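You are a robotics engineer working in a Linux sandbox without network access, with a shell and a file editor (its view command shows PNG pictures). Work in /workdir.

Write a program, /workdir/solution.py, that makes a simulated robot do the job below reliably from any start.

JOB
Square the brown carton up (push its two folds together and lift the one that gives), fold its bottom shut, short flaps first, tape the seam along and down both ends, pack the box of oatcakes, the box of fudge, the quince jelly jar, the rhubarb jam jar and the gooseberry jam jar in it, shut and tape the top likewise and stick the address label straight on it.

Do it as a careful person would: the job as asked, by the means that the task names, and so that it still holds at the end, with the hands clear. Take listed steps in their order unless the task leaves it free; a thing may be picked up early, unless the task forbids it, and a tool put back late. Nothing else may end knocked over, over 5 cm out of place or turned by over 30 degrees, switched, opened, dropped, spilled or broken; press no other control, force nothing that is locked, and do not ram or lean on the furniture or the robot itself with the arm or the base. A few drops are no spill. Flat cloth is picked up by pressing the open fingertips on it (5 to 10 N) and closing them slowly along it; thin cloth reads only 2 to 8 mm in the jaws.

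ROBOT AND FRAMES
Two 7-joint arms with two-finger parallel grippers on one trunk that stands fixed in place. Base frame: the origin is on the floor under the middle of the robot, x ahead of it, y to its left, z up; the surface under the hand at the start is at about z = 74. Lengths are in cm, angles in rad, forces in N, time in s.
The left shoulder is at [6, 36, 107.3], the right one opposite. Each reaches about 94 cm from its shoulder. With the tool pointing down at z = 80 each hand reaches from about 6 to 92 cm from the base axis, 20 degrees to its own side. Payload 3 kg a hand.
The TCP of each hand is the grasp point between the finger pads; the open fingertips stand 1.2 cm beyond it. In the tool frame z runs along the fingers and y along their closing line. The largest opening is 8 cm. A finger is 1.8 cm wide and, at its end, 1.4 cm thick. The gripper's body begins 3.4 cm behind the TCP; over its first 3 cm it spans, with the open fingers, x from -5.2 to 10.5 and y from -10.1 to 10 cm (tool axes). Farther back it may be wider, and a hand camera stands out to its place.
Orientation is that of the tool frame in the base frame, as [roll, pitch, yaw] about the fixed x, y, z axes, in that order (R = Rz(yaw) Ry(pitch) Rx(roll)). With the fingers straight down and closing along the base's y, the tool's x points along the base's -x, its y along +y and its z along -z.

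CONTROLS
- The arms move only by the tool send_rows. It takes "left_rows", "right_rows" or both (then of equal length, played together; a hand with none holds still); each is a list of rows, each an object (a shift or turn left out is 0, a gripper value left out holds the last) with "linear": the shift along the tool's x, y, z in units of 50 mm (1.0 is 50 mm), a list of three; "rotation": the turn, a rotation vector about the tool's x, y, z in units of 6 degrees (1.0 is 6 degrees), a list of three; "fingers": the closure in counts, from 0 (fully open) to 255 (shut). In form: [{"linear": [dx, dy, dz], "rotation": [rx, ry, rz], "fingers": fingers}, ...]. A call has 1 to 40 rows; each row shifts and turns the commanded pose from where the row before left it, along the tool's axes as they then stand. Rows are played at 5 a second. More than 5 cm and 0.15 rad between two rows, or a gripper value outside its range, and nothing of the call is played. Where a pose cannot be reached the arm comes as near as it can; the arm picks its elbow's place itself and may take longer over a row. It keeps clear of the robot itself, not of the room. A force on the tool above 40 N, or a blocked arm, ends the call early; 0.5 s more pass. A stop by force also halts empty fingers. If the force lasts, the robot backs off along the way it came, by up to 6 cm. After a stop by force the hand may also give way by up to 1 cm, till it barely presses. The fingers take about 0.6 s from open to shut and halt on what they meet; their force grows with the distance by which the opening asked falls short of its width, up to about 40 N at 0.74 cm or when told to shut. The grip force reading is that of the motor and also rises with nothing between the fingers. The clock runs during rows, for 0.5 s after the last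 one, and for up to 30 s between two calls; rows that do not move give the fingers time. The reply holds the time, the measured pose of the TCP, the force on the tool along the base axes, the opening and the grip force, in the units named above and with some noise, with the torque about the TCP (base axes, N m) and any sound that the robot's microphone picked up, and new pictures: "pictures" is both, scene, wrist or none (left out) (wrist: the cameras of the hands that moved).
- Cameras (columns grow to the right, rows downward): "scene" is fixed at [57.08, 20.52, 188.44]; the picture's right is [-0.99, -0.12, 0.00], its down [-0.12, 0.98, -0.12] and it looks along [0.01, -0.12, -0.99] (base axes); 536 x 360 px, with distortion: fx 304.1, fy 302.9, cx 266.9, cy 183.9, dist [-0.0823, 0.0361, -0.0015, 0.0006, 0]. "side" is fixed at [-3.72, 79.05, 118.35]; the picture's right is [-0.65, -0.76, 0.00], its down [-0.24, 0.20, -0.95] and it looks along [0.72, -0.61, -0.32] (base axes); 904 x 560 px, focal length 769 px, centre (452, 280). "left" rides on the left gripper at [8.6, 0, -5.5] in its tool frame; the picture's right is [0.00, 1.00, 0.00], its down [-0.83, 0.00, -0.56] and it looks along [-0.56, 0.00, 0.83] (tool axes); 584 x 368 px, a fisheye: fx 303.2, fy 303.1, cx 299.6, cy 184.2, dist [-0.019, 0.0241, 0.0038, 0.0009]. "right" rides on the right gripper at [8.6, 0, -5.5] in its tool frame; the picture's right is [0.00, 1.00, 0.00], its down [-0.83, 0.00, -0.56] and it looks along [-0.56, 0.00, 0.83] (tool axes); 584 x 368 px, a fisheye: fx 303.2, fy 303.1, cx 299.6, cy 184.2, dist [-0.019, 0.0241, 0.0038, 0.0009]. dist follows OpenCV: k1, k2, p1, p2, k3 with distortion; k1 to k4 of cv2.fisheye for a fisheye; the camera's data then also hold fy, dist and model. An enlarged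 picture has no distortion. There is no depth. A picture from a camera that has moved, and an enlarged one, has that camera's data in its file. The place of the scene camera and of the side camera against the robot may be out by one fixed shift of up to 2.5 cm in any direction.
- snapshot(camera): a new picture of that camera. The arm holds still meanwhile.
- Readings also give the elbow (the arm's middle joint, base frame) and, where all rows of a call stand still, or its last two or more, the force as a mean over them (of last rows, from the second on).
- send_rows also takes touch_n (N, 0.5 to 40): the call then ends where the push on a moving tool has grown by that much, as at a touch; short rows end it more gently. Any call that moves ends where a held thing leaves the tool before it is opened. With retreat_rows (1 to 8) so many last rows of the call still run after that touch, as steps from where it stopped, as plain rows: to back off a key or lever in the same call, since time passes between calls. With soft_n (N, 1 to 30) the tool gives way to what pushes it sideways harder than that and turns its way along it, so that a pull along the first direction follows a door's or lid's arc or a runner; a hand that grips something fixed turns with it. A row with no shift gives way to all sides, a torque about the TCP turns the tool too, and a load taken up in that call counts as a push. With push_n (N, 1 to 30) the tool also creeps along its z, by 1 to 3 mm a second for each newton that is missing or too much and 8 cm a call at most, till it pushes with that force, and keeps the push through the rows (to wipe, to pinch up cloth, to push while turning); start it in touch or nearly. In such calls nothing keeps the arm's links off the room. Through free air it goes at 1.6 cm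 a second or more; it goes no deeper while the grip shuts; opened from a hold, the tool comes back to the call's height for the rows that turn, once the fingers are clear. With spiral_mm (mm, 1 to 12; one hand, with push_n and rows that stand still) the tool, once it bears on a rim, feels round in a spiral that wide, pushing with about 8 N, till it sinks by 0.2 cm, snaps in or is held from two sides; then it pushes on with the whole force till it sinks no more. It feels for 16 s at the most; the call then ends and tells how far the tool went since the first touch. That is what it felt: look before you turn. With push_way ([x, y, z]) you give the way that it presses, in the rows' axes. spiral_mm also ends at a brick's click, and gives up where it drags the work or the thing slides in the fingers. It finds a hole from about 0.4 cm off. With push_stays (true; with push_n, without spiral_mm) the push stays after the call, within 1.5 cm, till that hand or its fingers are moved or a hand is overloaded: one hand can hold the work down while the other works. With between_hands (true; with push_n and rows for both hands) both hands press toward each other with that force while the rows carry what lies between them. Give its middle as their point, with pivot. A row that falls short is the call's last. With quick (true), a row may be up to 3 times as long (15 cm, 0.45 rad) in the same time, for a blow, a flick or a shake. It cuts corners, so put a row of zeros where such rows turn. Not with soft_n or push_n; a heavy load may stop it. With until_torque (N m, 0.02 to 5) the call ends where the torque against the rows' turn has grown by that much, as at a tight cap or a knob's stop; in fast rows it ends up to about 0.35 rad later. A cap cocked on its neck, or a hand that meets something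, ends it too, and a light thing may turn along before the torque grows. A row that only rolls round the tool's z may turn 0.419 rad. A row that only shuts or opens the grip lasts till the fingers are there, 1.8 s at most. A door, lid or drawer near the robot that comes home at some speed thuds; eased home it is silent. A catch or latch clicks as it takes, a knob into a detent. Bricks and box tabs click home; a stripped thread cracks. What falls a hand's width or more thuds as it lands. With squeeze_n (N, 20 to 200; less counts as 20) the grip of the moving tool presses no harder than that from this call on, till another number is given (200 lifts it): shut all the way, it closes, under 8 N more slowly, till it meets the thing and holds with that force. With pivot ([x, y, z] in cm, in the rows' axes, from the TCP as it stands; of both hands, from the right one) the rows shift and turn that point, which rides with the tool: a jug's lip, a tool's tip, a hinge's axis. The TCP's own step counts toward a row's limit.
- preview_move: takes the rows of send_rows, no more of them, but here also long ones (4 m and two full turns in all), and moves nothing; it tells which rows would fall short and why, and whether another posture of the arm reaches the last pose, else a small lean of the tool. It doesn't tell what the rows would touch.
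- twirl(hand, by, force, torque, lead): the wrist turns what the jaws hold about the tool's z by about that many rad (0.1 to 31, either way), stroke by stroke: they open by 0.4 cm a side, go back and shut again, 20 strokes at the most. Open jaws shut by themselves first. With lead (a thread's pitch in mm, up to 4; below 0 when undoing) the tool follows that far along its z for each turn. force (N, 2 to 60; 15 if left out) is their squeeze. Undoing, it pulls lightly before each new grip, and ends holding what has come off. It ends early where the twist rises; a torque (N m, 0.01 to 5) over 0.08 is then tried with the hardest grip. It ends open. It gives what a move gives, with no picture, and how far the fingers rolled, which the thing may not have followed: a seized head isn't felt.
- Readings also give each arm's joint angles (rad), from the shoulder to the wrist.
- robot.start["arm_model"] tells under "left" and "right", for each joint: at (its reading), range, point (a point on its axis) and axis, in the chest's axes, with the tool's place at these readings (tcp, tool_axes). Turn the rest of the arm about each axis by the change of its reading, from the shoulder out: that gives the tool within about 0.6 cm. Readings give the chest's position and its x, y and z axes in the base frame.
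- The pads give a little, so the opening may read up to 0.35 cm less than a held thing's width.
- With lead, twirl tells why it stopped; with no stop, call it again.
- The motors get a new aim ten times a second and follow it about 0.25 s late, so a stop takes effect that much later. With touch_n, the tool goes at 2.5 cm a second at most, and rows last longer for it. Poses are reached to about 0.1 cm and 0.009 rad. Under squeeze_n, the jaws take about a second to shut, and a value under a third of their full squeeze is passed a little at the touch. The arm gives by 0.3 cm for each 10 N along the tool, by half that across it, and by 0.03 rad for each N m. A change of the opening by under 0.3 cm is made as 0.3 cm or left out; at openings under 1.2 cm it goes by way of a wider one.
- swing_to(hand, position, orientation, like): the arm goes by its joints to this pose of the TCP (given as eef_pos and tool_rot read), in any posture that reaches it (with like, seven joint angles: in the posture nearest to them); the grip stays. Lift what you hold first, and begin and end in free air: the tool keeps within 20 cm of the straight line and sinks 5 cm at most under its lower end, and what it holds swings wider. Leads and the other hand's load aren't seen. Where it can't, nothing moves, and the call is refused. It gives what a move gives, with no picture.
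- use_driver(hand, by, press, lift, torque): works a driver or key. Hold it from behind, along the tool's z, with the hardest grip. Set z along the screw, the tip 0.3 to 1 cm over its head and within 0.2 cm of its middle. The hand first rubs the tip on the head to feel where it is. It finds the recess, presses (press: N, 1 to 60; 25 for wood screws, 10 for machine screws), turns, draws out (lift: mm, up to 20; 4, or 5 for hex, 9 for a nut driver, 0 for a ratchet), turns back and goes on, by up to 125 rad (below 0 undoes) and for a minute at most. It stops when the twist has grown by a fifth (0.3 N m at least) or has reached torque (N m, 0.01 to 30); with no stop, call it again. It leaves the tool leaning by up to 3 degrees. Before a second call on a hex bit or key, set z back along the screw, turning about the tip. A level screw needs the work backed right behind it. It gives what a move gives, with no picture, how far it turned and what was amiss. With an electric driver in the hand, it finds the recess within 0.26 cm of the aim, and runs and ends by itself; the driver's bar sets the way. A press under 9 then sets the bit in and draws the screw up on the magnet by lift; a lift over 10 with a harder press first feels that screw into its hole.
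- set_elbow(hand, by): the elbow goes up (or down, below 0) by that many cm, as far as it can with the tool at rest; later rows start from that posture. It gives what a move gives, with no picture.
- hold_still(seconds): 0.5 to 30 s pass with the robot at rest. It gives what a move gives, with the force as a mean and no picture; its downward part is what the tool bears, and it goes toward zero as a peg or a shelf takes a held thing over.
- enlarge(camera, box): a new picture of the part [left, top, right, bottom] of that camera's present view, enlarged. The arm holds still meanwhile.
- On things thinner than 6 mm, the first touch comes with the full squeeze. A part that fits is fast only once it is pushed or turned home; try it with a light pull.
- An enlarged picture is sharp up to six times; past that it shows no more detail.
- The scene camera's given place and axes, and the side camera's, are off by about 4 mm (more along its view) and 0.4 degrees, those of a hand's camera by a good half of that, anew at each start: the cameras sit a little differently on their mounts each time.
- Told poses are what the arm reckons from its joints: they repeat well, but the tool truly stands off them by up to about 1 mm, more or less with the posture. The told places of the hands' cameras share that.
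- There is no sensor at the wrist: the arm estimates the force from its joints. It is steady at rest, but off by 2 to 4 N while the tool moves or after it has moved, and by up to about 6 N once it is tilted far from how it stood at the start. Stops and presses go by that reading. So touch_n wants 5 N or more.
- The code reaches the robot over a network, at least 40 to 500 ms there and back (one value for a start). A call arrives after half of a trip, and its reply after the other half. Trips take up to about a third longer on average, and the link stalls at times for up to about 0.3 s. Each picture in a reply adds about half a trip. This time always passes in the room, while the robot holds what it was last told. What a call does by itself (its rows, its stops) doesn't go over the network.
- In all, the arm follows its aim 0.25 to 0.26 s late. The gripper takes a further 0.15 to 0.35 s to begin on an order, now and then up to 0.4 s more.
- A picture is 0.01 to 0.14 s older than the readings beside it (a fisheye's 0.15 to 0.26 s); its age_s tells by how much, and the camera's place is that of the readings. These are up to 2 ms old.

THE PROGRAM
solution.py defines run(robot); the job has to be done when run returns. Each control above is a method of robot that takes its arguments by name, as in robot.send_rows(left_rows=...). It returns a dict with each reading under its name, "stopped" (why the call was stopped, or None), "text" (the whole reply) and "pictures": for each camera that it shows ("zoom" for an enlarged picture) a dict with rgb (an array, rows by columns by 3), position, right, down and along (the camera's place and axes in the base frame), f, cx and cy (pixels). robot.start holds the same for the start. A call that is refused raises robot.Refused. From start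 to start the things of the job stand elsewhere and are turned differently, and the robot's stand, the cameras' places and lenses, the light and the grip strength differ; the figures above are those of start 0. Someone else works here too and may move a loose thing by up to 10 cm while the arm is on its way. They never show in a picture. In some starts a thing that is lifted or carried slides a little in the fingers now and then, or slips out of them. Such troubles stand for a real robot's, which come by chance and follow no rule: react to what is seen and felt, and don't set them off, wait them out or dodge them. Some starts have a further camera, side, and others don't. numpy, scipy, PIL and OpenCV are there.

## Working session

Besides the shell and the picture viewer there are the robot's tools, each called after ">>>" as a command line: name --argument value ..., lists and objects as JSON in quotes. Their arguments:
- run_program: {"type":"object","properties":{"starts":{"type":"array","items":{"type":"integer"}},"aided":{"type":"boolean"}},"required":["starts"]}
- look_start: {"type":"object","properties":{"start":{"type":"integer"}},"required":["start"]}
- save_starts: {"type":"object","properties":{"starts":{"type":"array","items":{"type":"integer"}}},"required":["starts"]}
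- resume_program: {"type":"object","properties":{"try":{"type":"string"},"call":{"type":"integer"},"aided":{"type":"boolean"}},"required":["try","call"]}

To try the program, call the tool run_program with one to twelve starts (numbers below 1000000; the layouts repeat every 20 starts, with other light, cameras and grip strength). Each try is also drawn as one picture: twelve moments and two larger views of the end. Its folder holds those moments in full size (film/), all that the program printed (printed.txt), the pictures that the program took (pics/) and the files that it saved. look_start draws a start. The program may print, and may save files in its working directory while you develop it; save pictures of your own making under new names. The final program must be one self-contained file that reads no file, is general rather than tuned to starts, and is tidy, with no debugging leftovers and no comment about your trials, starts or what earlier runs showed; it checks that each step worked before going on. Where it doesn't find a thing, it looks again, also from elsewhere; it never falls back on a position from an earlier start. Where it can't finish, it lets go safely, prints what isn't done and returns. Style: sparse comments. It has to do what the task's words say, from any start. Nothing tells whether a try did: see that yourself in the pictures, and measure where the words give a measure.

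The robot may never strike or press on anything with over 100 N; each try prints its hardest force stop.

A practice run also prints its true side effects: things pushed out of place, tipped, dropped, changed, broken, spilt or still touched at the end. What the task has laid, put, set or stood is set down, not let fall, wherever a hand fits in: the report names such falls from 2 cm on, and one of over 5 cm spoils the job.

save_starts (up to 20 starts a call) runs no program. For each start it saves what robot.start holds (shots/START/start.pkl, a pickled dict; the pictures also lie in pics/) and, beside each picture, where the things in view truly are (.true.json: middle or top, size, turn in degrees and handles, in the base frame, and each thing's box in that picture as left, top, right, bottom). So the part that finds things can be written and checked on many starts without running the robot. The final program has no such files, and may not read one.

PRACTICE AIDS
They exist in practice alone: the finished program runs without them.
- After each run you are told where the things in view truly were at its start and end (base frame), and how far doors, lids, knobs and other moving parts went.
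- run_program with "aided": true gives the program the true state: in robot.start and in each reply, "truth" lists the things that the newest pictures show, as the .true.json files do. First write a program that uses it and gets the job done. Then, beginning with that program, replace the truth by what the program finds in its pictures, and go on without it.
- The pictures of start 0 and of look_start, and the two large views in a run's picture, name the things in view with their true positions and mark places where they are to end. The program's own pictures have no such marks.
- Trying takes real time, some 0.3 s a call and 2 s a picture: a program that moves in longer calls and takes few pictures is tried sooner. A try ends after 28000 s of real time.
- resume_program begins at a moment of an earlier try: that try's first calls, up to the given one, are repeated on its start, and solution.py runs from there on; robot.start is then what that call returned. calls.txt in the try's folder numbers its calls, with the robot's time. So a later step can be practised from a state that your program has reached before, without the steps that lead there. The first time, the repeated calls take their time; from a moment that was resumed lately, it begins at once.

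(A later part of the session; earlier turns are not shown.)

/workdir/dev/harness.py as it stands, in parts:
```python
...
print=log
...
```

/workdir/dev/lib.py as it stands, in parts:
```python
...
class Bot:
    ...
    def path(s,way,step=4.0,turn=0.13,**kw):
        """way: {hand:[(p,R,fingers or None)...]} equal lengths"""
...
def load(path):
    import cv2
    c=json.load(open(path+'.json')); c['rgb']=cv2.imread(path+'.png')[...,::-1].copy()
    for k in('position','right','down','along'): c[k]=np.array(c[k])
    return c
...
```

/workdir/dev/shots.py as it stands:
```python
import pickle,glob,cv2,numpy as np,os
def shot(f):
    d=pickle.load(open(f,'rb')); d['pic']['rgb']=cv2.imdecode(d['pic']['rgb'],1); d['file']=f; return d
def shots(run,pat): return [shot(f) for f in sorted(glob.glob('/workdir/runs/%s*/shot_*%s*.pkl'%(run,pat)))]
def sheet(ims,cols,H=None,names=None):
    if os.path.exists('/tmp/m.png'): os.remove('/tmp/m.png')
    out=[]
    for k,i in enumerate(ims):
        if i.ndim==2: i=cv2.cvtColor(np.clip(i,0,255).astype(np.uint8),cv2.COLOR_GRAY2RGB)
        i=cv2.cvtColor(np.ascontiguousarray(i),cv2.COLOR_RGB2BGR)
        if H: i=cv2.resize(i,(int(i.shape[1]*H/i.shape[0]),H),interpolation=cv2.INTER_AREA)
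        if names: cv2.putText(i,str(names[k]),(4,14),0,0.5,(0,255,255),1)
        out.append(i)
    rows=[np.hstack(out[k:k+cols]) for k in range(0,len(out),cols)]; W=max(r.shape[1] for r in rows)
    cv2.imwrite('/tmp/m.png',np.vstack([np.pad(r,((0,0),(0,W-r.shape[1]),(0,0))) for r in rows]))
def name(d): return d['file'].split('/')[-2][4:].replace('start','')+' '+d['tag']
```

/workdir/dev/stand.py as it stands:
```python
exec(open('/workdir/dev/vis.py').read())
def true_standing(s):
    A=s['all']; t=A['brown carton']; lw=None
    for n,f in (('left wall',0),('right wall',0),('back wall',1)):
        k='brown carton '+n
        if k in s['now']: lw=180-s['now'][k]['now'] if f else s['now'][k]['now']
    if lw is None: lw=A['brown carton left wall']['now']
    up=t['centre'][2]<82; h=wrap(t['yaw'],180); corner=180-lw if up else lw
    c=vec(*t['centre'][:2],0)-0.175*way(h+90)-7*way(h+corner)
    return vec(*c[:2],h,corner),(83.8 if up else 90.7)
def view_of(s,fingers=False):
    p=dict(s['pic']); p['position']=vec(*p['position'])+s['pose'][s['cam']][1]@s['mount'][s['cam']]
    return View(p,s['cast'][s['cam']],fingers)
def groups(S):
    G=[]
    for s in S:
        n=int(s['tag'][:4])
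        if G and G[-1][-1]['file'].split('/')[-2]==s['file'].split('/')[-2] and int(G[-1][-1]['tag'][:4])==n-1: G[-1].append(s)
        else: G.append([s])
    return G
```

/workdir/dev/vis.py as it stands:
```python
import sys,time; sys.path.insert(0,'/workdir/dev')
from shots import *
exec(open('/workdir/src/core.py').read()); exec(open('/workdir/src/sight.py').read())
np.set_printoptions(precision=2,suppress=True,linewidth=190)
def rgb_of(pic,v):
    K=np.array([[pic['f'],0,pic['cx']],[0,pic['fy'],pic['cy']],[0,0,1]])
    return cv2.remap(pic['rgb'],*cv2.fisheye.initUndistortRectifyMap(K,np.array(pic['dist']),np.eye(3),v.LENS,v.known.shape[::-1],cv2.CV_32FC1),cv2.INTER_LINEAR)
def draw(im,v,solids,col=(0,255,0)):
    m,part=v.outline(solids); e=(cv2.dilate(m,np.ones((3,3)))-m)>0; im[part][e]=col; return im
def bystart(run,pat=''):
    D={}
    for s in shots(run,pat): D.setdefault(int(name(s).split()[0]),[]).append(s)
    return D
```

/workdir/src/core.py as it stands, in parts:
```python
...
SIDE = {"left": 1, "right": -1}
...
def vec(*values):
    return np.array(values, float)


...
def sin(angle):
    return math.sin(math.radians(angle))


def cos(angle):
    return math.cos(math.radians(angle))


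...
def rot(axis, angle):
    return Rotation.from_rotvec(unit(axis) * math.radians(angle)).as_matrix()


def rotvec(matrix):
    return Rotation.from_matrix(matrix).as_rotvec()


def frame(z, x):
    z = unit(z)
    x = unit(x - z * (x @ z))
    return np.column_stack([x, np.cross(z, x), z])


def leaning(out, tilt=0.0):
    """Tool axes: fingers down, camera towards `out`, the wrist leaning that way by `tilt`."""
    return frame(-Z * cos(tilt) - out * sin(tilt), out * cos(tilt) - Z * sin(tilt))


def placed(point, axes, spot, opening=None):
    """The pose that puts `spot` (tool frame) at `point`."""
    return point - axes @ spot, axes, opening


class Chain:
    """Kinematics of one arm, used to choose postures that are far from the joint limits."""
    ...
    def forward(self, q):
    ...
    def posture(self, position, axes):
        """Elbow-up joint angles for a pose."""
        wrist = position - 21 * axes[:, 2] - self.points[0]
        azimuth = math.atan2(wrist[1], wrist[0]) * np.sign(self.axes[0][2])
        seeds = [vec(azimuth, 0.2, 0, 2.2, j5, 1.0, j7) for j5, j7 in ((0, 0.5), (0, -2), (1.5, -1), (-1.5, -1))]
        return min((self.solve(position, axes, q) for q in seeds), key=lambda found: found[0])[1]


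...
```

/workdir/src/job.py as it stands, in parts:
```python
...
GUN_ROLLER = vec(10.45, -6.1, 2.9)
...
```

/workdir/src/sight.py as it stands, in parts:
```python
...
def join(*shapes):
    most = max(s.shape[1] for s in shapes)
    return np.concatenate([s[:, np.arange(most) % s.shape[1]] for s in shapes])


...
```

```bash
cd /workdir; cat runs/062_start30/log.txt | cut -c1-200
```

```text
[ 61.2 -33.3   0. ]
GUN (-7.7, 4.25, 0, 1) centre [-3.49  1.75  2.45] handle [ 5.51 -0.   -0.32] pivot 17.1 w 2.18 23.0
GUN   shaken centre [-3.41  1.81  2.48] handle [ 5.49  0.06 -0.39] pivot 17.9 w 2.18 23.4
GUN (-7.2, 4.25, 0, 3) centre [-3.23  1.8   1.65] handle [5.97 0.06 0.5 ] pivot 7.1 w 2.18 22.4
GUN   shaken centre [-2.74  1.76  2.75] handle [ 5.79  0.01 -1.18] pivot 24.7 w 2.18 22.9
GUN (-7.7, 3.7, 0, 3) centre [-3.57  1.81  2.49] handle [ 5.05  0.06 -1.16] pivot 23.0 w 2.21 23.3
GUN   shaken centre [-3.5   1.73  2.31] handle [ 5.09 -0.03 -1.28] pivot 22.7 w 2.21 23.1
GUN (-7.9, 2.9, 0, 3) centre [-4.03  1.75  1.31] handle [ 4.88  0.01 -1.62] pivot 18.2 w 2.21 22.9
GUN   shaken centre [-4.13  1.77  1.13] handle [ 4.76  0.02 -1.76] pivot 18.0 w 2.21 22.8
GUN (-8.3, 2.2, 0, 3) centre [-4.59  1.77  0.49] handle [ 4.43  0.02 -1.81] pivot 14.3 w 2.21 23.0
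GUN   shaken centre [-4.59  1.78  0.48] handle [ 4.42  0.03 -1.88] pivot 14.7 w 2.21 23.1
GUN (-7.5, 3.6, 25, 3) centre [-3.16  1.72  1.97] handle [ 5.6   0.03 -1.5 ] pivot 21.6 w 2.21 22.6
GUN   shaken centre [-3.18  1.76  1.9 ] handle [ 5.54  0.04 -1.63] pivot 22.0 w 2.21 22.9
#129 trial:1286 t=842 R[ 54.6 -29.2  79.9] F[-1  0  2] w4.8 q3=2.0 stopped in row 2 (right hand): the force on the tool changed by as much as was asked; the commanded pose now lies on the row's line, 
touch -7.5 2.9 40 [ 54.55 -29.16  79.86]
#133 trial:1286 t=849 R[ 54.2 -29.   80.9] F[-2  0  4] w4.8 q3=2.0 stopped in row 2 (right hand): the force on the tool changed by as much as was asked; the commanded pose now lies on the row's line, 
touch -7.7 4.25 45 [ 54.25 -29.02  80.91]
```

```bash
cd /workdir
for d in 046_start10 047_start10 047_start15 048_start10 048_start15 060_start15; do ls runs/$d/film | tail -3 | tr '\n' ' '; echo; done
python3 - <<'E'
import sys; sys.path.insert(0,'dev')
from shots import *
ims=[];N=[]
for d in '046_start10 048_start10 048_start15 047_start15'.split():
    f=sorted(glob.glob('runs/%s/film/*'%d)); 
    for g in f[-2:]:
        ims.append(cv2.imread(g)[...,::-1]); N.append(d+' '+g.split('/')[-1])
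print([i.shape for i in ims])
sheet(ims,2,H=340,names=N)
E
```

```text
09_497s.png 10_517s.png 11_517s.png 
09_39s.png 10_45s.png 11_45s.png 
09_78s.png 10_90s.png 11_93s.png 
09_96s.png 10_108s.png 11_117s.png 
09_57s.png 10_63s.png 11_63s.png 
09_703s.png 10_731s.png 11_755s.png 
[(400, 640, 3), (400, 640, 3), (400, 640, 3), (400, 640, 3), (400, 640, 3), (400, 640, 3), (400, 640, 3), (400, 640, 3)]
```

View /tmp/m.png

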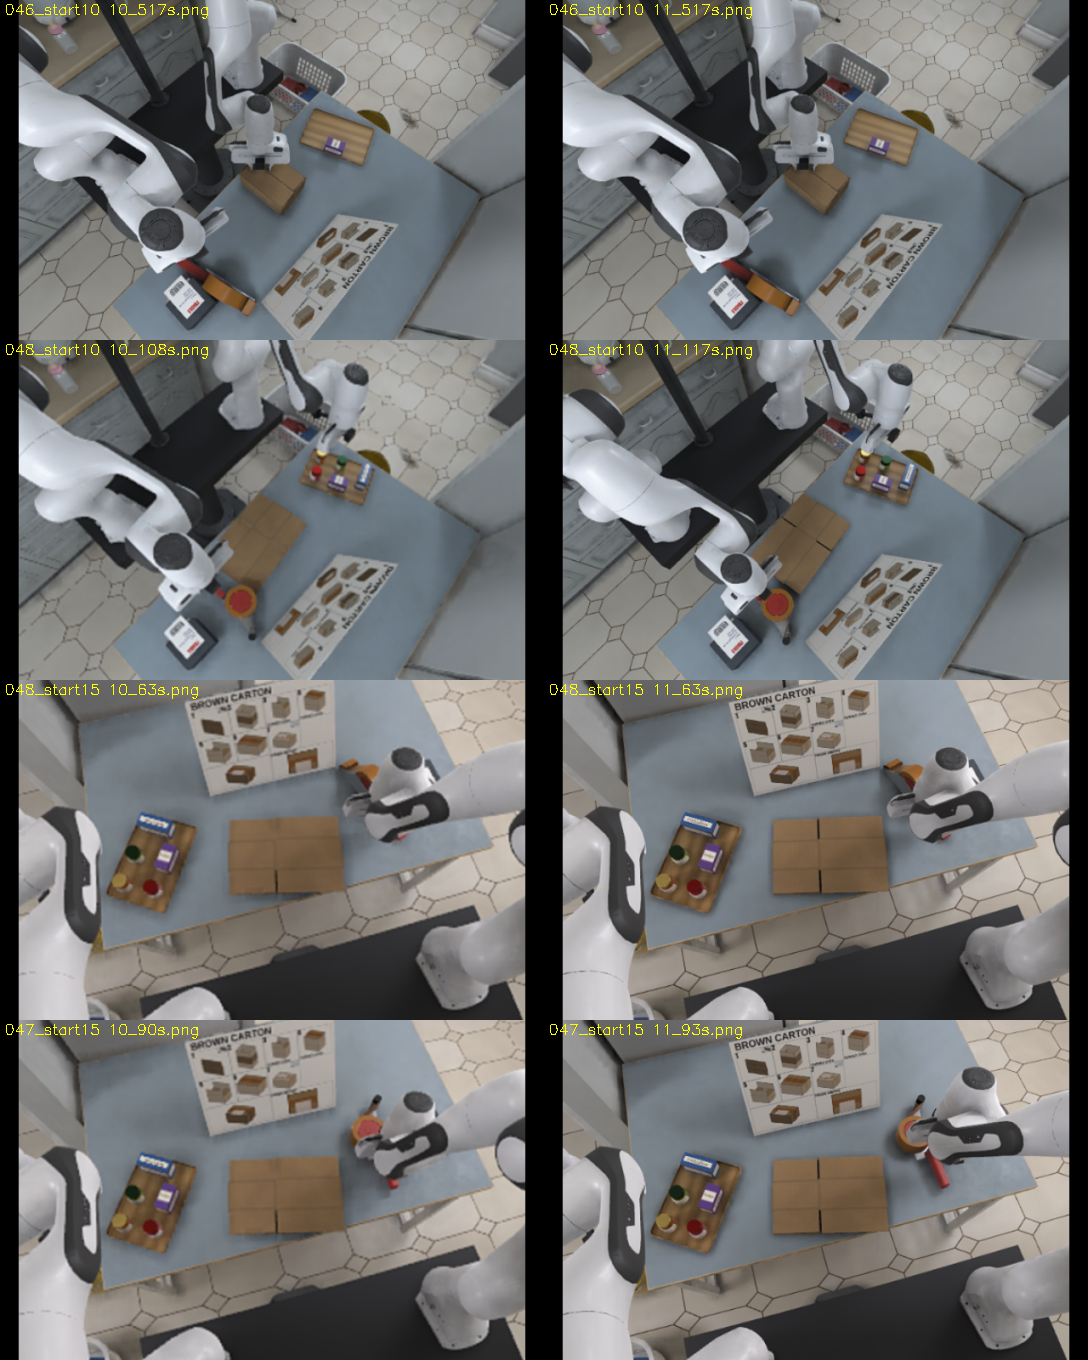

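```bash
cd /workdir; cat > /tmp/a.py <<'E'
exec(open('/workdir/dev/stand.py').read())
S=[s for s in shots('060','trial_right')+shots('062','gun_in_hand') if 'red tape gun' in s['now']]
print(len(S))
def handle_line(view,p,R):
    red=cv2.morphologyEx((view.red()>0.5).astype(np.uint8),cv2.MORPH_OPEN,np.ones((5,5)))
    parts=cv2.connectedComponents(red)[1]
    k=np.bincount(parts[200:290,385:430].ravel())[1:].argmax()+1
    m=parts==k
    eye=R.T@(view.eye-p); ax=view.axes@R
    def ray(v): return (ax[2]+ax[1]*(v-230)/290)[::2]
    rows=np.arange(150,300,5); w=m[rows].sum(1)
    pts=np.array([eye[::2]+ray(v)*2.1*290/x for v,x in zip(rows,w) if x>30])
    slope,off=np.polyfit(*pts.T,1)
    col=int(np.nonzero(m[260])[0].mean())
    seen=np.nonzero(m[:,col-8:col+9].any(1))[0]
    def hit(v,lift):
        r=ray(v); t=(off-lift+slope*eye[0]-eye[2])/(r[1]-slope*r[0]); return eye[0]+t*r[0]
    return -math.degrees(math.atan(slope)),off,hit(seen[-1],0.6),seen[0],seen[-1],np.std(pts[:,1]-slope*pts[:,0])
for s in S:
    p,R=s['pose']['right']; t=s['now']['red tape gun']
    c=R.T@(vec(*t['centre'])-p); h=R.T@(vec(*t['handles'][0])-p)
    if abs(h[1])>1 or np.linalg.norm(h)>9: continue
    piv=math.degrees(math.atan2(c[2]-h[2],h[0]-c[0])); mid=(c+h)/2
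    u=vec(cos(piv),0,-sin(piv)); n=vec(sin(piv),0,cos(piv))
    front=h-u*7.3-n*1.75; z0=mid[2]+mid[0]*math.tan(math.radians(piv))
    e=handle_line(view_of(s,True),p,R)
    print(name(s)[:8],'true piv %5.1f z0 %5.2f front %5.2f | err piv %5.1f z0-off %5.2f front %5.2f rows %d %d sd %.2f'%(piv,z0,front[0],e[0]-piv,(z0-e[1])*cos(piv),e[2]-front[0],*e[3:]))
E
python3 /tmp/a.py | awk 'NR%2==1'
```

```text
44
10 0363_ true piv  -0.4 z0  1.34 front -2.39 | err piv  -1.1 z0-off  0.87 front  1.22 rows 0 387 sd 0.05
10 0380_ true piv  -0.3 z0  1.51 front -2.19 | err piv  -0.2 z0-off  0.84 front  1.02 rows 0 380 sd 0.05
10 0397_ true piv   0.2 z0  1.33 front -1.92 | err piv  -1.3 z0-off  0.95 front  1.17 rows 0 381 sd 0.05
20 0368_ true piv   6.9 z0  1.40 front -2.33 | err piv   0.2 z0-off  1.53 front  3.68 rows 0 361 sd 0.03
20 0385_ true piv   0.6 z0  1.38 front -2.20 | err piv  -1.6 z0-off  1.74 front  1.54 rows 0 399 sd 0.06
20 0402_ true piv  12.8 z0  1.33 front -2.00 | err piv   0.5 z0-off  1.61 front  1.64 rows 0 388 sd 0.02
20 0419_ true piv   7.4 z0  1.49 front -2.02 | err piv  -0.1 z0-off  1.56 front  1.18 rows 0 390 sd 0.03
20 0436_ true piv   7.8 z0  1.40 front -2.23 | err piv   0.6 z0-off  1.53 front  1.31 rows 0 392 sd 0.03
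20 0453_ true piv   0.7 z0  1.34 front -1.94 | err piv  -2.0 z0-off  1.77 front  1.52 rows 0 397 sd 0.07
30 0359_ true piv  22.2 z0  1.45 front -2.07 | err piv  -0.1 z0-off  1.34 front  5.32 rows 0 342 sd 0.02
30 0376_ true piv  23.0 z0  1.39 front -2.08 | err piv   0.4 z0-off  1.29 front  5.63 rows 0 345 sd 0.01
30 0393_ true piv  15.7 z0  1.35 front -2.07 | err piv   0.1 z0-off  1.33 front  4.05 rows 0 349 sd 0.02
30 0410_ true piv  22.3 z0  1.56 front -1.99 | err piv   0.4 z0-off  1.32 front  5.12 rows 0 343 sd 0.02
30 0427_ true piv  24.0 z0  1.54 front -2.14 | err piv  -0.0 z0-off  1.32 front  5.75 rows 0 342 sd 0.01
30 0444_ true piv  24.2 z0  1.47 front -2.21 | err piv   0.3 z0-off  1.34 front  6.21 rows 0 344 sd 0.01
30 0055_ true piv  17.1 z0  1.38 front -1.98 | err piv   0.5 z0-off  1.28 front  4.37 rows 0 343 sd 0.02
30 0068_ true piv   7.1 z0  1.25 front -1.49 | err piv   0.3 z0-off  1.27 front  3.25 rows 0 343 sd 0.03
30 0081_ true piv  23.0 z0  0.98 front -2.36 | err piv  -0.9 z0-off  1.50 front  7.30 rows 0 360 sd 0.02
30 0094_ true piv  18.2 z0 -0.01 front -2.60 | err piv  -5.9 z0-off  2.17 front  8.58 rows 0 385 sd 0.05
30 0107_ true piv  14.3 z0 -0.68 front -3.08 | err piv -15.0 z0-off  3.31 front  9.62 rows 0 413 sd 0.04
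30 0120_ true piv  21.6 z0  0.72 front -1.84 | err piv   6.4 z0-off  0.43 front  8.72 rows 0 303 sd 0.07
```

```bash
cd /workdir; cat >> /tmp/a.py <<'E'
print()
ims=[]
for s in S[::4]:
    v=view_of(s,True); im=rgb_of(s['pic'],v)[290:,290:520]; ims.append(im)
    print(name(s)[:8],' '.join('%5.2f'%x for x in v.green[330:430:6,395:420].mean(1)))
sheet(ims,4,H=200,names=[name(s)[:8] for s in S[::4]])
E
python3 /tmp/a.py | tail -11
```

```text
10 0359_ -0.27 -0.26 -0.23 -0.20 -0.20 -0.18 -0.21 -0.25 -0.28 -0.11  0.04  0.04  0.03  0.03  0.04  0.02 -0.03
10 0393_ -0.28 -0.25 -0.24 -0.21 -0.20 -0.19 -0.22 -0.25 -0.22 -0.03  0.03  0.02  0.03  0.04  0.01  0.01 -0.03
20 0368_ -0.37 -0.37 -0.33 -0.31 -0.27 -0.22 -0.19 -0.18 -0.19 -0.24 -0.28 -0.18  0.14  0.14  0.13  0.12  0.12
20 0402_ -0.35 -0.34 -0.32 -0.32 -0.27 -0.25 -0.20 -0.18 -0.18 -0.23 -0.03  0.13  0.11  0.11  0.11  0.11  0.02
20 0436_ -0.37 -0.35 -0.33 -0.31 -0.26 -0.22 -0.19 -0.18 -0.19 -0.25 -0.26  0.12  0.14  0.14  0.12  0.12  0.13
30 0359_ -0.24 -0.21 -0.18 -0.17 -0.15 -0.14 -0.19  0.00  0.12  0.10  0.09  0.09 -0.09 -0.10 -0.00 -0.00 -0.00
30 0393_ -0.22 -0.21 -0.20 -0.19 -0.17 -0.16 -0.17 -0.23 -0.06  0.12  0.10  0.10  0.09  0.08  0.01 -0.19 -0.26
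30 0427_ -0.23 -0.21 -0.18 -0.16 -0.14 -0.14 -0.18  0.07  0.10  0.09  0.09 -0.03 -0.08 -0.00 -0.00 -0.00 -0.00
30 0055_ -0.23 -0.20 -0.18 -0.18 -0.16 -0.16 -0.18 -0.23  0.06  0.12  0.10  0.09  0.09  0.05 -0.06 -0.25 -0.13
30 0081_ -0.29 -0.27 -0.23 -0.21 -0.18 -0.15 -0.13 -0.11 -0.10 -0.11 -0.03  0.08  0.08  0.08  0.01 -0.01 -0.01
30 0107_ -0.59 -0.40 -0.39 -0.38 -0.38 -0.36 -0.35 -0.32 -0.30 -0.29 -0.28 -0.26 -0.24 -0.21 -0.17 -0.12 -0.09
```

View /tmp/m.png

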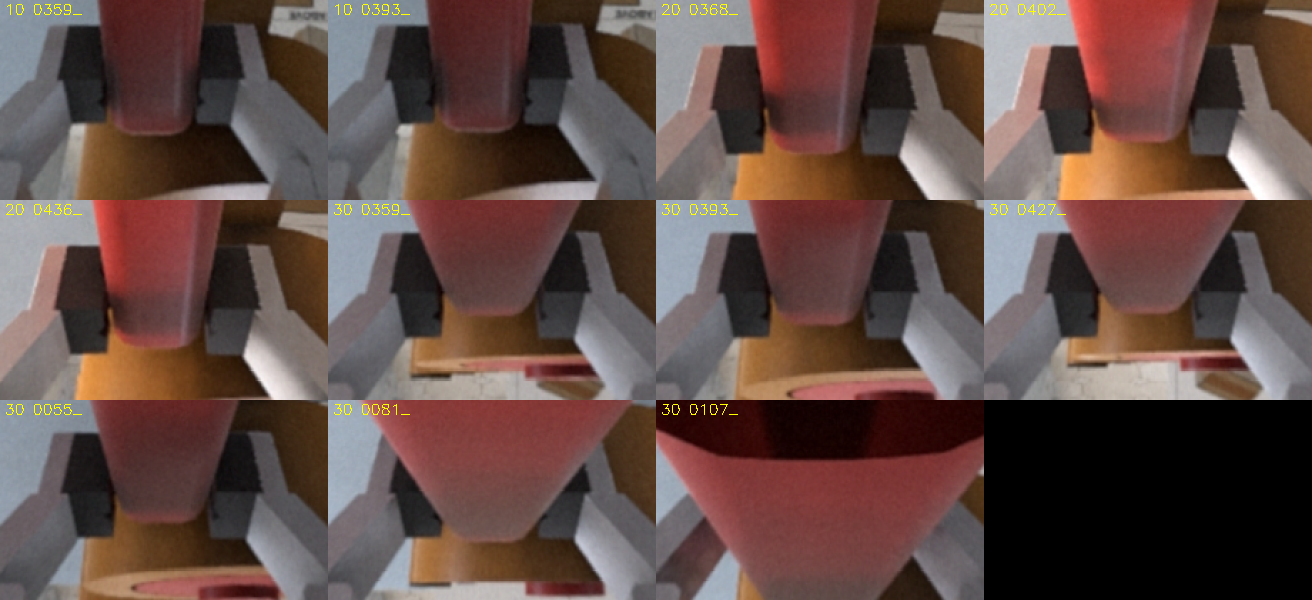

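```bash
cd /workdir; grep -E "^tape" runs/058_*/log.txt; python3 - <<'E'
import sys; sys.path.insert(0,'dev')
from shots import *
S=shots('058_start21','seal')+shots('058_start21','turn_over')[:2]+shots('058_start21','label_carton')
sheet([s['pic']['rgb'][:300,100:500] for s in S],4,names=[name(s) for s in S])
E
```

```text
runs/058_start20/log.txt:tape 12 2 Counter({'rip': 12, 'snap': 1})
runs/058_start21/log.txt:tape 13 1 Counter({'rip': 13, 'snap': 1})
runs/058_start21/log.txt:tape 13 1 Counter({'rip': 13, 'snap': 1})
runs/058_start23/log.txt:tape 14 0 Counter({'rip': 14, 'snap': 1})
runs/058_start35/log.txt:tape 13 1 Counter({'rip': 13, 'snap': 1})
```

View /tmp/m.png

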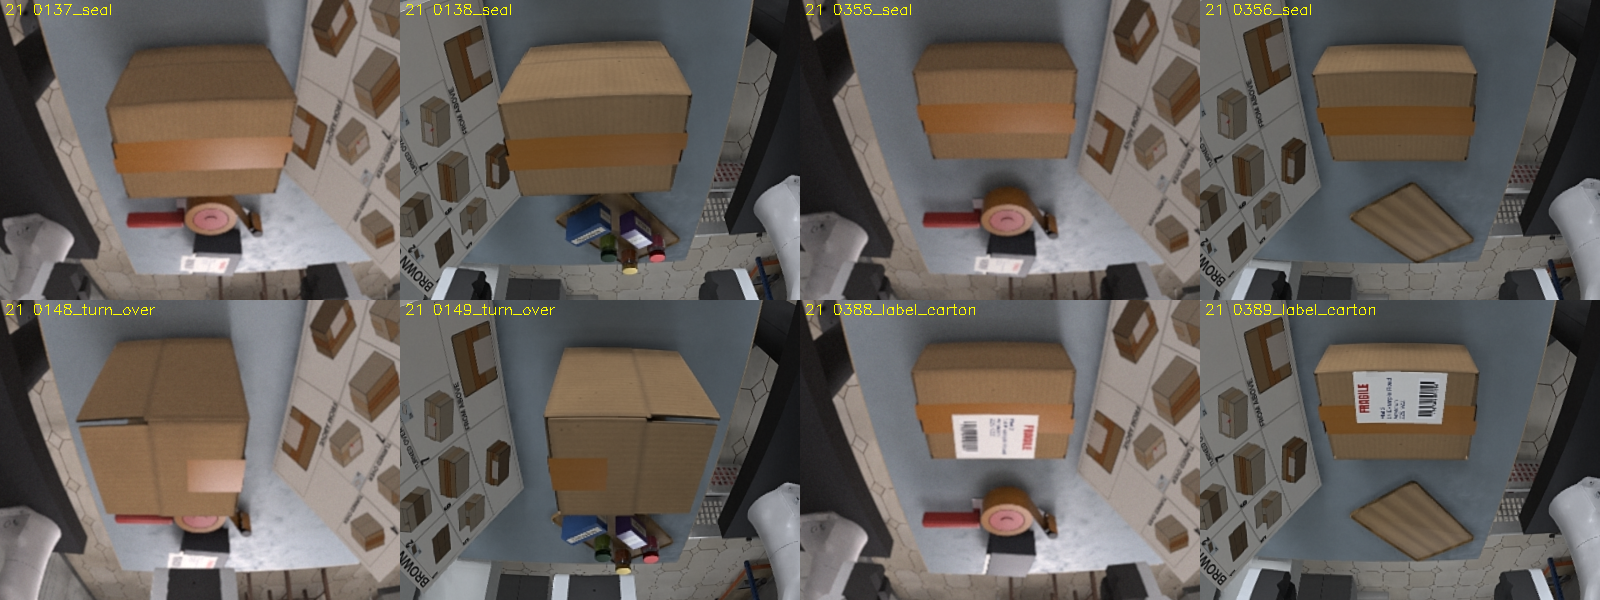

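```bash
cd /workdir; cat > /tmp/a.py <<'E'
exec(open('/workdir/dev/stand.py').read())
T=pickle.load(open('/workdir/runs/058_start21/trail.pkl','rb'))
def grid(lo,hi): return np.array([(x,y,z) for x in np.linspace(lo[0],hi[0],4) for y in np.linspace(lo[1],hi[1],9) for z in np.linspace(lo[2],hi[2],4)])
HAND=np.r_[grid((-.9,-4,-3.4),(.9,4,1.2)),grid((-3,-10.1,-10),(3,10.1,-3.4)),grid((-5.25,-3,-8.3),(0,3,-4.6)),grid((7,-2,-8),(11.4,2,-7.9)),grid((9,-2,-5.1),(9.4,2,-5)),grid((-5,-5,-26),(5,5,-10))]
from collections import defaultdict
D=defaultdict(list)
for step,f,c,h,trail in T:
    if step<4 or f in('pick','take_gun','return_gun','take_label','put_in'): continue
    for hand,tr in trail.items():
        for p,R in tr:
            P=(HAND@R.T+p-c)@rot(Z,h); D[(step,f)].append(P)
for k,v in D.items():
    P=np.concatenate(v)
    for z in (82.5,):
        Q=P[P[:,2]<z]
        if len(Q): print(k,'below',z,'x %.1f..%.1f y %.1f..%.1f zmin %.1f'%(Q[:,0].min(),Q[:,0].max(),Q[:,1].min(),Q[:,1].max(),Q[:,2].min()),'| y>15: x',Q[Q[:,1]>15][:,0].round()[[0,-1]] if (Q[:,1]>15).any() else '', (Q[Q[:,1]>15][:,0].min().round(),Q[Q[:,1]>15][:,0].max().round(),Q[Q[:,1]>15][:,2].min().round(1)) if (Q[:,1]>15).any() else '')
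    Q=P[P[:,2]<102]; 
    if len(Q): print('     ',k,'xmax below 102: %.1f'%Q[:,0].max(),'z there %.1f'%Q[Q[:,0].argmax(),2])
import json
for s in range(20):
    t={}
    for f in glob.glob('/workdir/shots/%d/pics/*.true.json'%s):
        j=json.load(open(f)); t.update({x['name']:x for x in (j if isinstance(j,list) else j['things'])})
    it=[v['centre'][1]-max(v['size'][:2])/2 for k,v in t.items() if 'jar' in k or 'box of' in k]
    g=t.get('red tape gun',{}); l=t.get('carton leaflet',{}); tr=t['preserves tray']
    print(s,'carton',t['brown carton']['centre'][:2],'items ymin %.1f'%min(it),'tray',tr['centre'][:2],tr['yaw'],'gun',g.get('centre',[0,0])[:2],g.get('yaw'),'leaflet',l.get('centre'),l.get('size'),l.get('yaw'))
E
python3 /tmp/a.py
```

```text
      (4, 'ready') xmax below 102: 9.0 z there 101.5
      (4, 'crease_short_flaps') xmax below 102: 20.3 z there 101.6
      (4, 'fold_long_flaps') xmax below 102: 14.1 z there 102.0
      (4, 'begin') xmax below 102: 14.1 z there 101.0
      (5, 'tape') xmax below 102: 19.3 z there 101.1
      (5, 'unroll') xmax below 102: 19.3 z there 101.1
(6, 'lay_down') below 82.5 x -12.3..10.8 y -23.8..23.8 zmin 76.9 | y>15: x [-9.  5.] (np.float64(-12.0), np.float64(11.0), np.float64(76.9))
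      (6, 'lay_down') xmax below 102: 18.7 z there 97.4
(6, 'stand_upright') below 82.5 x -41.2..-13.6 y -17.3..2.9 zmin 79.1 | y>15: x  
      (6, 'stand_upright') xmax below 102: 11.1 z there 100.9
      (6, 'ready') xmax below 102: 3.0 z there 100.5
(7, 'splay') below 82.5 x -4.0..4.0 y -12.9..12.9 zmin 80.2 | y>15: x  
      (7, 'splay') xmax below 102: 10.1 z there 97.9
      (7, 'ready') xmax below 102: 10.1 z there 97.9
      (8, 'ready') xmax below 102: 15.1 z there 101.4
(8, 'crease_short_flaps') below 82.5 x -7.1..7.1 y 1.1..2.9 zmin 82.2 | y>15: x  
      (8, 'crease_short_flaps') xmax below 102: 20.3 z there 101.3
(8, 'fold_long_flaps') below 82.5 x 2.0..6.0 y -12.3..-11.8 zmin 82.0 | y>15: x  
      (8, 'fold_long_flaps') xmax below 102: 14.1 z there 88.2
      (8, 'begin') xmax below 102: 14.1 z there 99.0
(9, 'tape') below 82.5 x -27.1..6.0 y -11.3..19.4 zmin 81.5 | y>15: x [2. 6.] (np.float64(2.0), np.float64(6.0), np.float64(81.7))
      (9, 'tape') xmax below 102: 24.1 z there 99.7
(9, 'unroll') below 82.5 x -27.2..-27.1 y -11.3..-4.7 zmin 81.5 | y>15: x  
      (9, 'unroll') xmax below 102: 24.0 z there 97.0
      (9, 'ready') xmax below 102: 14.1 z there 99.9
(10, 'stick_label') below 82.5 x -14.1..-14.0 y -6.0..-0.0 zmin 82.0 | y>15: x  
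      (10, 'stick_label') xmax below 102: 10.1 z there 98.3Traceback (most recent call last):
  File "/tmp/a.py", line 25, in <module>
    g=t.get('red tape gun',{}); l=t.get('carton leaflet',{}); tr=t['preserves tray']
                                                                 ~^^^^^^^^^^^^^^^^^^
KeyError: 'preserves tray'
```

```bash
cd /workdir; python3 - <<'E'
s=open('/tmp/a.py').read()
s=s[:s.index("for k,v in D.items():")]+'''
P=np.concatenate(D[(6,'lay_down')])
print('y\\\\x',*['%4d'%x for x in range(-14,15,2)])
for y in range(8,28,2):
    print('%3d'%y,*['%4s'%(('%.0f'%Q[:,2].min()) if len(Q:=P[(abs(P[:,0]-x)<=1)&(abs(P[:,1]-y)<=1)]) else '') for x in range(-14,15,2)])
'''+s[s.index("import json"):].replace("t['preserves tray']","t.get('preserves tray',dict(centre=[0,0],yaw=0))")
open('/tmp/a.py','w').write(s)
E
python3 /tmp/a.py; grep -h -E "^(edge|spot)" runs/058*/log.txt | cut -c1-60 | uniq
```

```text
y\x  -14  -12  -10   -8   -6   -4   -2    0    2    4    6    8   10   12   14
  8        89   80   79   81   82   80   79   81   82   80   79   88          
 10   90   82   80   78   80   81   79   79   80   80   78   79   81   83     
 12   91   82   80   78   79   81   79   79   80   79   77   79   81   83     
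 14   91   82   80   78   77   81   79   80   80   79   77   79   81   83   95
 16   94   81   80   78   77   81   82   83   81   79   77   79   81   87   93
 18   94   81   80   78   80   82   84   82   80   79   77   80   81   95   93
 20   92   81   83   85   84   84   82   82   83   83   81   80   81   93   92
 22   91   92   88   89   88   84   82   82   83   85   84   88   89   91   97
 24   91   92   88   89   91   84   82   83   86   92   90   88   93   91   92
 26   91   92   95   96   98   98   83   83   86  104   96   94   93   91   95
0 carton [63.1, 11.4] items ymin 30.1 tray [0, 0] 0 gun [60.2, -25.6] 0.0 leaflet None None None
1 carton [45.9, 12.6] items ymin 32.0 tray [46.3, 43.8] -143.0 gun [0, 0] None leaflet [75.7, 7.0, 87.3] [42.0, 19.3, 26.5] -91.0
2 carton [50.9, 13.8] items ymin 36.1 tray [0, 0] 0 gun [0, 0] None leaflet None None None
3 carton [66.2, 1.9] items ymin 21.8 tray [0, 0] 0 gun [64.9, -35.1] 0.0 leaflet None None None
4 carton [64.7, 17.0] items ymin 37.6 tray [0, 0] 0 gun [67.2, -21.0] 2.0 leaflet None None None
5 carton [57.3, 6.0] items ymin 22.2 tray [56.5, 34.3] 3.0 gun [0, 0] None leaflet None None None
6 carton [64.8, 3.3] items ymin 25.4 tray [66.5, 33.8] -81.0 gun [60.6, -30.4] 0.0 leaflet None None None
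edge 42.5 gun [ 63.8  -24.81  -0.55] label [ 59.12 -40.34 -1
spot [54.  6.  0.]
edge 27.5 gun [ 51.62 -23.78  -0.84] label [ 49.56 -39.26  -
spot [50.5  6.   0. ]
edge 47.5 gun [ 68.53 -34.12  -0.72] label [ 62.2  -49.5  -1
spot [59.  6.  0.]
edge 37.0 gun [ 61.17 -33.42  -1.15] label [ 55.2  -48.36  -
spot [54.  6.  0.]
edge 32.0 gun [ 56.22 -30.57  -2.38] label [ 52.92 -46.45   
spot [54.  6.  0.]Traceback (most recent call last):
  File "/tmp/a.py", line 24, in <module>
    print(s,'carton',t['brown carton']['centre'][:2],'items ymin %.1f'%min(it),'tray',tr['centre'][:2],tr['yaw'],'gun',g.get('centre',[0,0])[:2],g.get('yaw'),'leaflet',l.get('centre'),l.get('size'),l.get('yaw'))
                     ~^^^^^^^^^^^^^^^^
KeyError: 'brown carton'
```

```bash
cd /workdir; cat > /tmp/a.py <<'E'
exec(open('/workdir/dev/stand.py').read())
import json
L={}
for s in range(20):
    t={}
    for f in glob.glob('/workdir/shots/%d/pics/*.true.json'%s):
        j=json.load(open(f)); t.update({x['name']:x for x in (j if isinstance(j,list) else j['things'])})
    for d in glob.glob('/workdir/runs/05[4-8]_start*'):
        if int(d.split('start')[1])%20==s:
            for f in sorted(glob.glob(d+'/shot_00[0-3]*')): t.update(pickle.load(open(f,'rb'))['now'])
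    it=[v['centre'][1]-max(v['size'][:2])/2 for k,v in t.items() if 'jar' in k or 'box of' in k]
    G=lambda n:t.get(n,{}).get('centre',[0,0])[:2]
    print(s,'carton',G('brown carton'),G('brown carton back wall'),'ymin %.1f'%min(it or [0]),'gun',G('red tape gun'),'leaflet',G('carton leaflet'),t.get('carton leaflet',{}).get('yaw'),'label',G('address label'))
ch={h:Chain(pickle.load(open('/workdir/shots/0/start.pkl','rb'))['arm_model'][h],vec(0,0,107.3)) for h in SIDE}
GUN_GRIP = vec(-7.7, -2.6, 4.25); GUN_ROLLER = vec(10.45, -6.1, 2.9)
def margin(h,p,R):
    q=ch[h].posture(p,R); pp,rr=ch[h].forward(q)[:2]; m=np.minimum(q-ch[h].low,ch[h].high-q)
    return '%d:%.2f'%(m.argmin()+1,m.min()) if np.linalg.norm(pp-p)<.3 else ' XXXX '
for c in [(46,6),(48,0),(48,6),(48,12),(52,-4),(52,6),(59,-4),(59,10),(64,0)]:
    out=[]
    for level in (90.7,83.8):
      for piv in (0,24):
        for x,z,lean in ((13,-4.4,10),(-3,1,20),(-12.5,0,60),(-11,-4.5,60)):
            G=rot(Y,-lean)@frame(Y,Z)@leaning(-X).T; A=leaning(-X,piv)
            out.append(margin('right',*placed(vec(c[0]+x,c[1],level+z),G@A,A.T@(GUN_ROLLER-GUN_GRIP))[:2]))
        out.append('|')
    print(c,*out)
E
python3 /tmp/a.py
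```

```text
0 carton [55.1, 10.8] [53.6, -3.5] ymin 30.1 gun [60.2, -25.6] leaflet [0, 0] None label [59.2, -40.1]
1 carton [45.9, 12.6] [45.5, -1.4] ymin 32.0 gun [47.5, -24.3] leaflet [75.7, 7.0] -91.0 label [49.3, -38.8]
2 carton [50.9, 13.8] [51.7, -0.2] ymin 36.1 gun [55.6, -24.9] leaflet [0, 0] None label [53.1, -40.1]
3 carton [66.2, 1.9] [60.5, -10.9] ymin 21.8 gun [64.9, -35.1] leaflet [0, 0] None label [62.1, -49.6]
4 carton [64.7, 17.0] [60.6, 3.6] ymin 37.6 gun [67.2, -21.0] leaflet [0, 0] None label [66.6, -35.5]
5 carton [57.3, 6.0] [58.4, -8.0] ymin 22.2 gun [0, 0] leaflet [0, 0] None label [59.2, -43.7]
6 carton [64.8, 3.3] [62.2, -10.5] ymin 25.4 gun [60.6, -30.4] leaflet [0, 0] None label [61.3, -45.9]
7 carton [0, 0] [52.8, 0.3] ymin 31.1 gun [0, 0] leaflet [0, 0] None label [58.3, -39.0]
8 carton [61.8, -1.6] [57.1, -14.8] ymin 19.4 gun [0, 0] leaflet [0, 0] None label [64.4, -55.3]
9 carton [47.7, 1.3] [48.5, -12.6] ymin 21.8 gun [0, 0] leaflet [81.1, -6.3] -85.0 label [52.8, -50.6]
10 carton [50.5, -1.3] [49.5, -15.2] ymin 27.1 gun [57.5, -34.3] leaflet [0, 0] None label [55.2, -48.4]
11 carton [52.3, 15.9] [50.3, 2.1] ymin 31.1 gun [53.2, -19.6] leaflet [0, 0] None label [53.1, -35.6]
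12 carton [46.3, 13.9] [50.2, 0.5] ymin 35.9 gun [0, 0] leaflet [78.8, 5.4] -82.0 label [51.2, -42.0]
13 carton [56.1, 9.7] [62.1, -2.9] ymin 29.8 gun [0, 0] leaflet [0, 0] None label [58.2, -44.8]
14 carton [45.4, 5.7] [45.5, -8.3] ymin 22.2 gun [47.5, -29.3] leaflet [75.5, -3.3] -90.0 label [48.9, -44.3]
15 carton [47.3, 6.9] [44.1, -6.7] ymin 30.4 gun [53.0, -30.9] leaflet [80.5, -3.3] -90.0 label [53.6, -46.0]
16 carton [58.1, 8.5] [58.6, -5.5] ymin 26.4 gun [0, 0] leaflet [0, 0] None label [55.8, -45.7]
17 carton [53.5, 10.9] [51.1, -2.9] ymin 26.9 gun [0, 0] leaflet [84.7, 0.8] -80.0 label [52.2, -46.8]
18 carton [64.6, -1.6] [66.9, -15.4] ymin 16.5 gun [0, 0] leaflet [0, 0] None label [63.0, -56.2]
19 carton [40.1, 10.4] [44.9, -2.7] ymin 29.2 gun [47.5, -29.3] leaflet [70.7, 1.8] -86.0 label [46.2, -43.5]
(46, 6) 4:1.03 4:0.47 4:0.07 4:0.09 | 4:1.03 4:0.53  XXXX   XXXX  | 5:1.03 4:0.47 4:0.07 4:0.14 | 4:1.03 4:0.51  XXXX   XXXX  |
(48, 0) 4:1.02 4:0.43  XXXX   XXXX  | 4:1.00 4:0.45  XXXX   XXXX  | 4:1.04 4:0.42  XXXX  4:0.05 | 4:1.00 4:0.43  XXXX   XXXX  |
(48, 6) 5:1.05 4:0.52 4:0.10 4:0.12 | 4:1.09 4:0.57  XXXX   XXXX  | 5:1.06 4:0.52 4:0.10 4:0.17 | 4:1.10 4:0.55  XXXX   XXXX  |
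(48, 12) 5:1.01 4:0.65 4:0.25 4:0.27 | 7:1.21 4:0.71  XXXX   XXXX  | 5:1.01 4:0.64 5:0.24 4:0.32 | 5:1.21 4:0.69  XXXX   XXXX  |
(52, -4) 4:1.13 4:0.49  XXXX   XXXX  | 4:1.10 4:0.48 5:0.00  XXXX  | 2:1.15 4:0.49  XXXX  4:0.08 | 4:1.10 4:0.46  XXXX   XXXX  |
(52, 6) 5:1.10 4:0.63 4:0.15 4:0.19 | 7:1.20 4:0.66  XXXX   XXXX  | 2:1.08 4:0.63 4:0.17 4:0.25 | 2:1.22 4:0.64  XXXX   XXXX  |
(59, -4) 2:1.09 4:0.71 4:0.11 4:0.18 | 7:1.17 4:0.68 4:0.07 4:0.09 | 2:0.97 4:0.71 4:0.16 4:0.25 | 2:1.13 4:0.66 4:0.05 4:0.10 |
(59, 10) 2:0.97 4:0.90 4:0.38 4:0.42 | 7:1.05 4:0.92 5:0.04 5:0.06 | 2:0.85 4:0.90 4:0.41 4:0.48 | 2:0.99 4:0.90 5:0.00 5:0.03 |
(64, 0) 2:0.91 4:0.91 4:0.30 4:0.36 | 2:1.04 4:0.88 4:0.25 4:0.28 | 2:0.79 4:0.91 4:0.34 4:0.43 | 2:0.95 4:0.87 4:0.24 4:0.30 |
```

```bash
cd /workdir; cat > /tmp/a.py <<'E'
exec(open('/workdir/dev/stand.py').read())
ch={h:Chain(pickle.load(open('/workdir/shots/0/start.pkl','rb'))['arm_model'][h],vec(0,0,107.3)) for h in SIDE}
T=pickle.load(open('/workdir/runs/058_start21/trail.pkl','rb'))
K=[];last={}
for step,f,c,h,trail in T:
    if step<4 or f in('pick','take_gun','return_gun','take_label','ready'): continue
    for hand,tr in trail.items():
        for p,R in tr:
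            P,A=(p-c)@rot(Z,h),rot(Z,-h)@R
            if abs(P[1])>16 or P[2]>108 and f not in('tape','unroll'): continue
            if not any(k[1]==hand and np.linalg.norm(k[2]-P)<9 and np.linalg.norm(rotvec(k[3].T@A))<.35 for k in K) : K.append((f[:9],hand,P,A))
GUN_GRIP = vec(-7.7, -2.6, 4.25); GUN_ROLLER = vec(10.45, -6.1, 2.9)
for level in (90.7,83.8):
    G=rot(Y,-60)@frame(Y,Z)@leaning(-X).T; A=leaning(-X,5)
    K.append(('near','right',*placed(vec(-12.5,0,level),G@A,A.T@(GUN_ROLLER-GUN_GRIP))[:2]))
print(len(K))
def margin(h,p,R):
    q=ch[h].posture(p,R); pp,rr=ch[h].forward(q)[:2]; m=np.minimum(q-ch[h].low,ch[h].high-q)
    return (m.min() if np.linalg.norm(pp-p)<.3 else -np.linalg.norm(pp-p),m.argmin()+1)
import sys
for c in eval(sys.argv[1]):
    W={}
    for f,hand,P,A in K:
        m,j=margin(hand,rot(Z,c[2])@P+(c[0],c[1],0),rot(Z,c[2])@A)
        if m<0.3 and m<W.get((f,hand[0]),(9,))[0]: W[(f,hand[0])]=(m,j)
    G=rot(Y,-60)@frame(Y,Z); p=placed(vec(-12.5,0,90.7),G,leaning(-X).T@(GUN_ROLLER-GUN_GRIP))[0]-G[:,2]*21
    print(c,'d=%.0f'%np.linalg.norm((rot(Z,c[2])@p+(c[0]-6,c[1]+36,0))[:2]),' '.join('%s/%s j%d %.2f;'%(*k,v[1],v[0]) for k,v in W.items()),flush=True)
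E
(python3 /tmp/a.py "[(50,6,0),(44,3,-15),(44,3,-25),(44,3,-35),(48,0,-15)]" > /tmp/o1 &  python3 /tmp/a.py "[(48,0,-25),(52,-4,-15),(52,-4,-25),(58,-5,-10),(60,10,0)]" > /tmp/o2; wait); cat /tmp/o1 /tmp/o2
```

```text
70
(50, 6, 0) d=26 tape/r j4 0.14; lay_down/l j5 0.25; lay_down/r j5 0.17; near/r j4 0.12;
(44, 3, -15) d=25 unroll/r j5 0.20; tape/r j5 -4.18; lay_down/r j4 0.16; near/r j5 -2.36;
(44, 3, -25) d=30 fold_long/r j4 0.30; tape/r j5 -1.11; unroll/r j5 -1.32; lay_down/l j6 0.06; lay_down/r j4 0.14; near/r j5 0.11;
(44, 3, -35) d=36 begin/r j4 0.27; fold_long/r j4 0.24; tape/r j5 0.13; unroll/r j5 -1.32; lay_down/l j6 0.28; lay_down/r j4 0.14;
(48, 0, -15) d=24 unroll/r j4 0.24; tape/r j5 -1.06; lay_down/r j5 0.20; near/r j5 -3.39;
70
(48, 0, -25) d=28 unroll/r j5 0.03; tape/r j5 -2.95; lay_down/l j6 0.11; lay_down/r j4 0.16; near/r j5 -0.52;
(52, -4, -15) d=23 unroll/r j4 0.24; tape/r j4 0.05; lay_down/r j5 0.14; near/r j5 0.02;
(52, -4, -25) d=26 unroll/r j5 0.23; tape/r j5 -3.31; lay_down/l j6 0.16; lay_down/r j4 0.20; near/r j5 -3.31;
(58, -5, -10) d=26 tape/r j4 0.12; lay_down/l j6 0.01; lay_down/r j5 0.17; near/r j4 0.09;
(60, 10, 0) d=36 lay_down/r j6 0.08;
```

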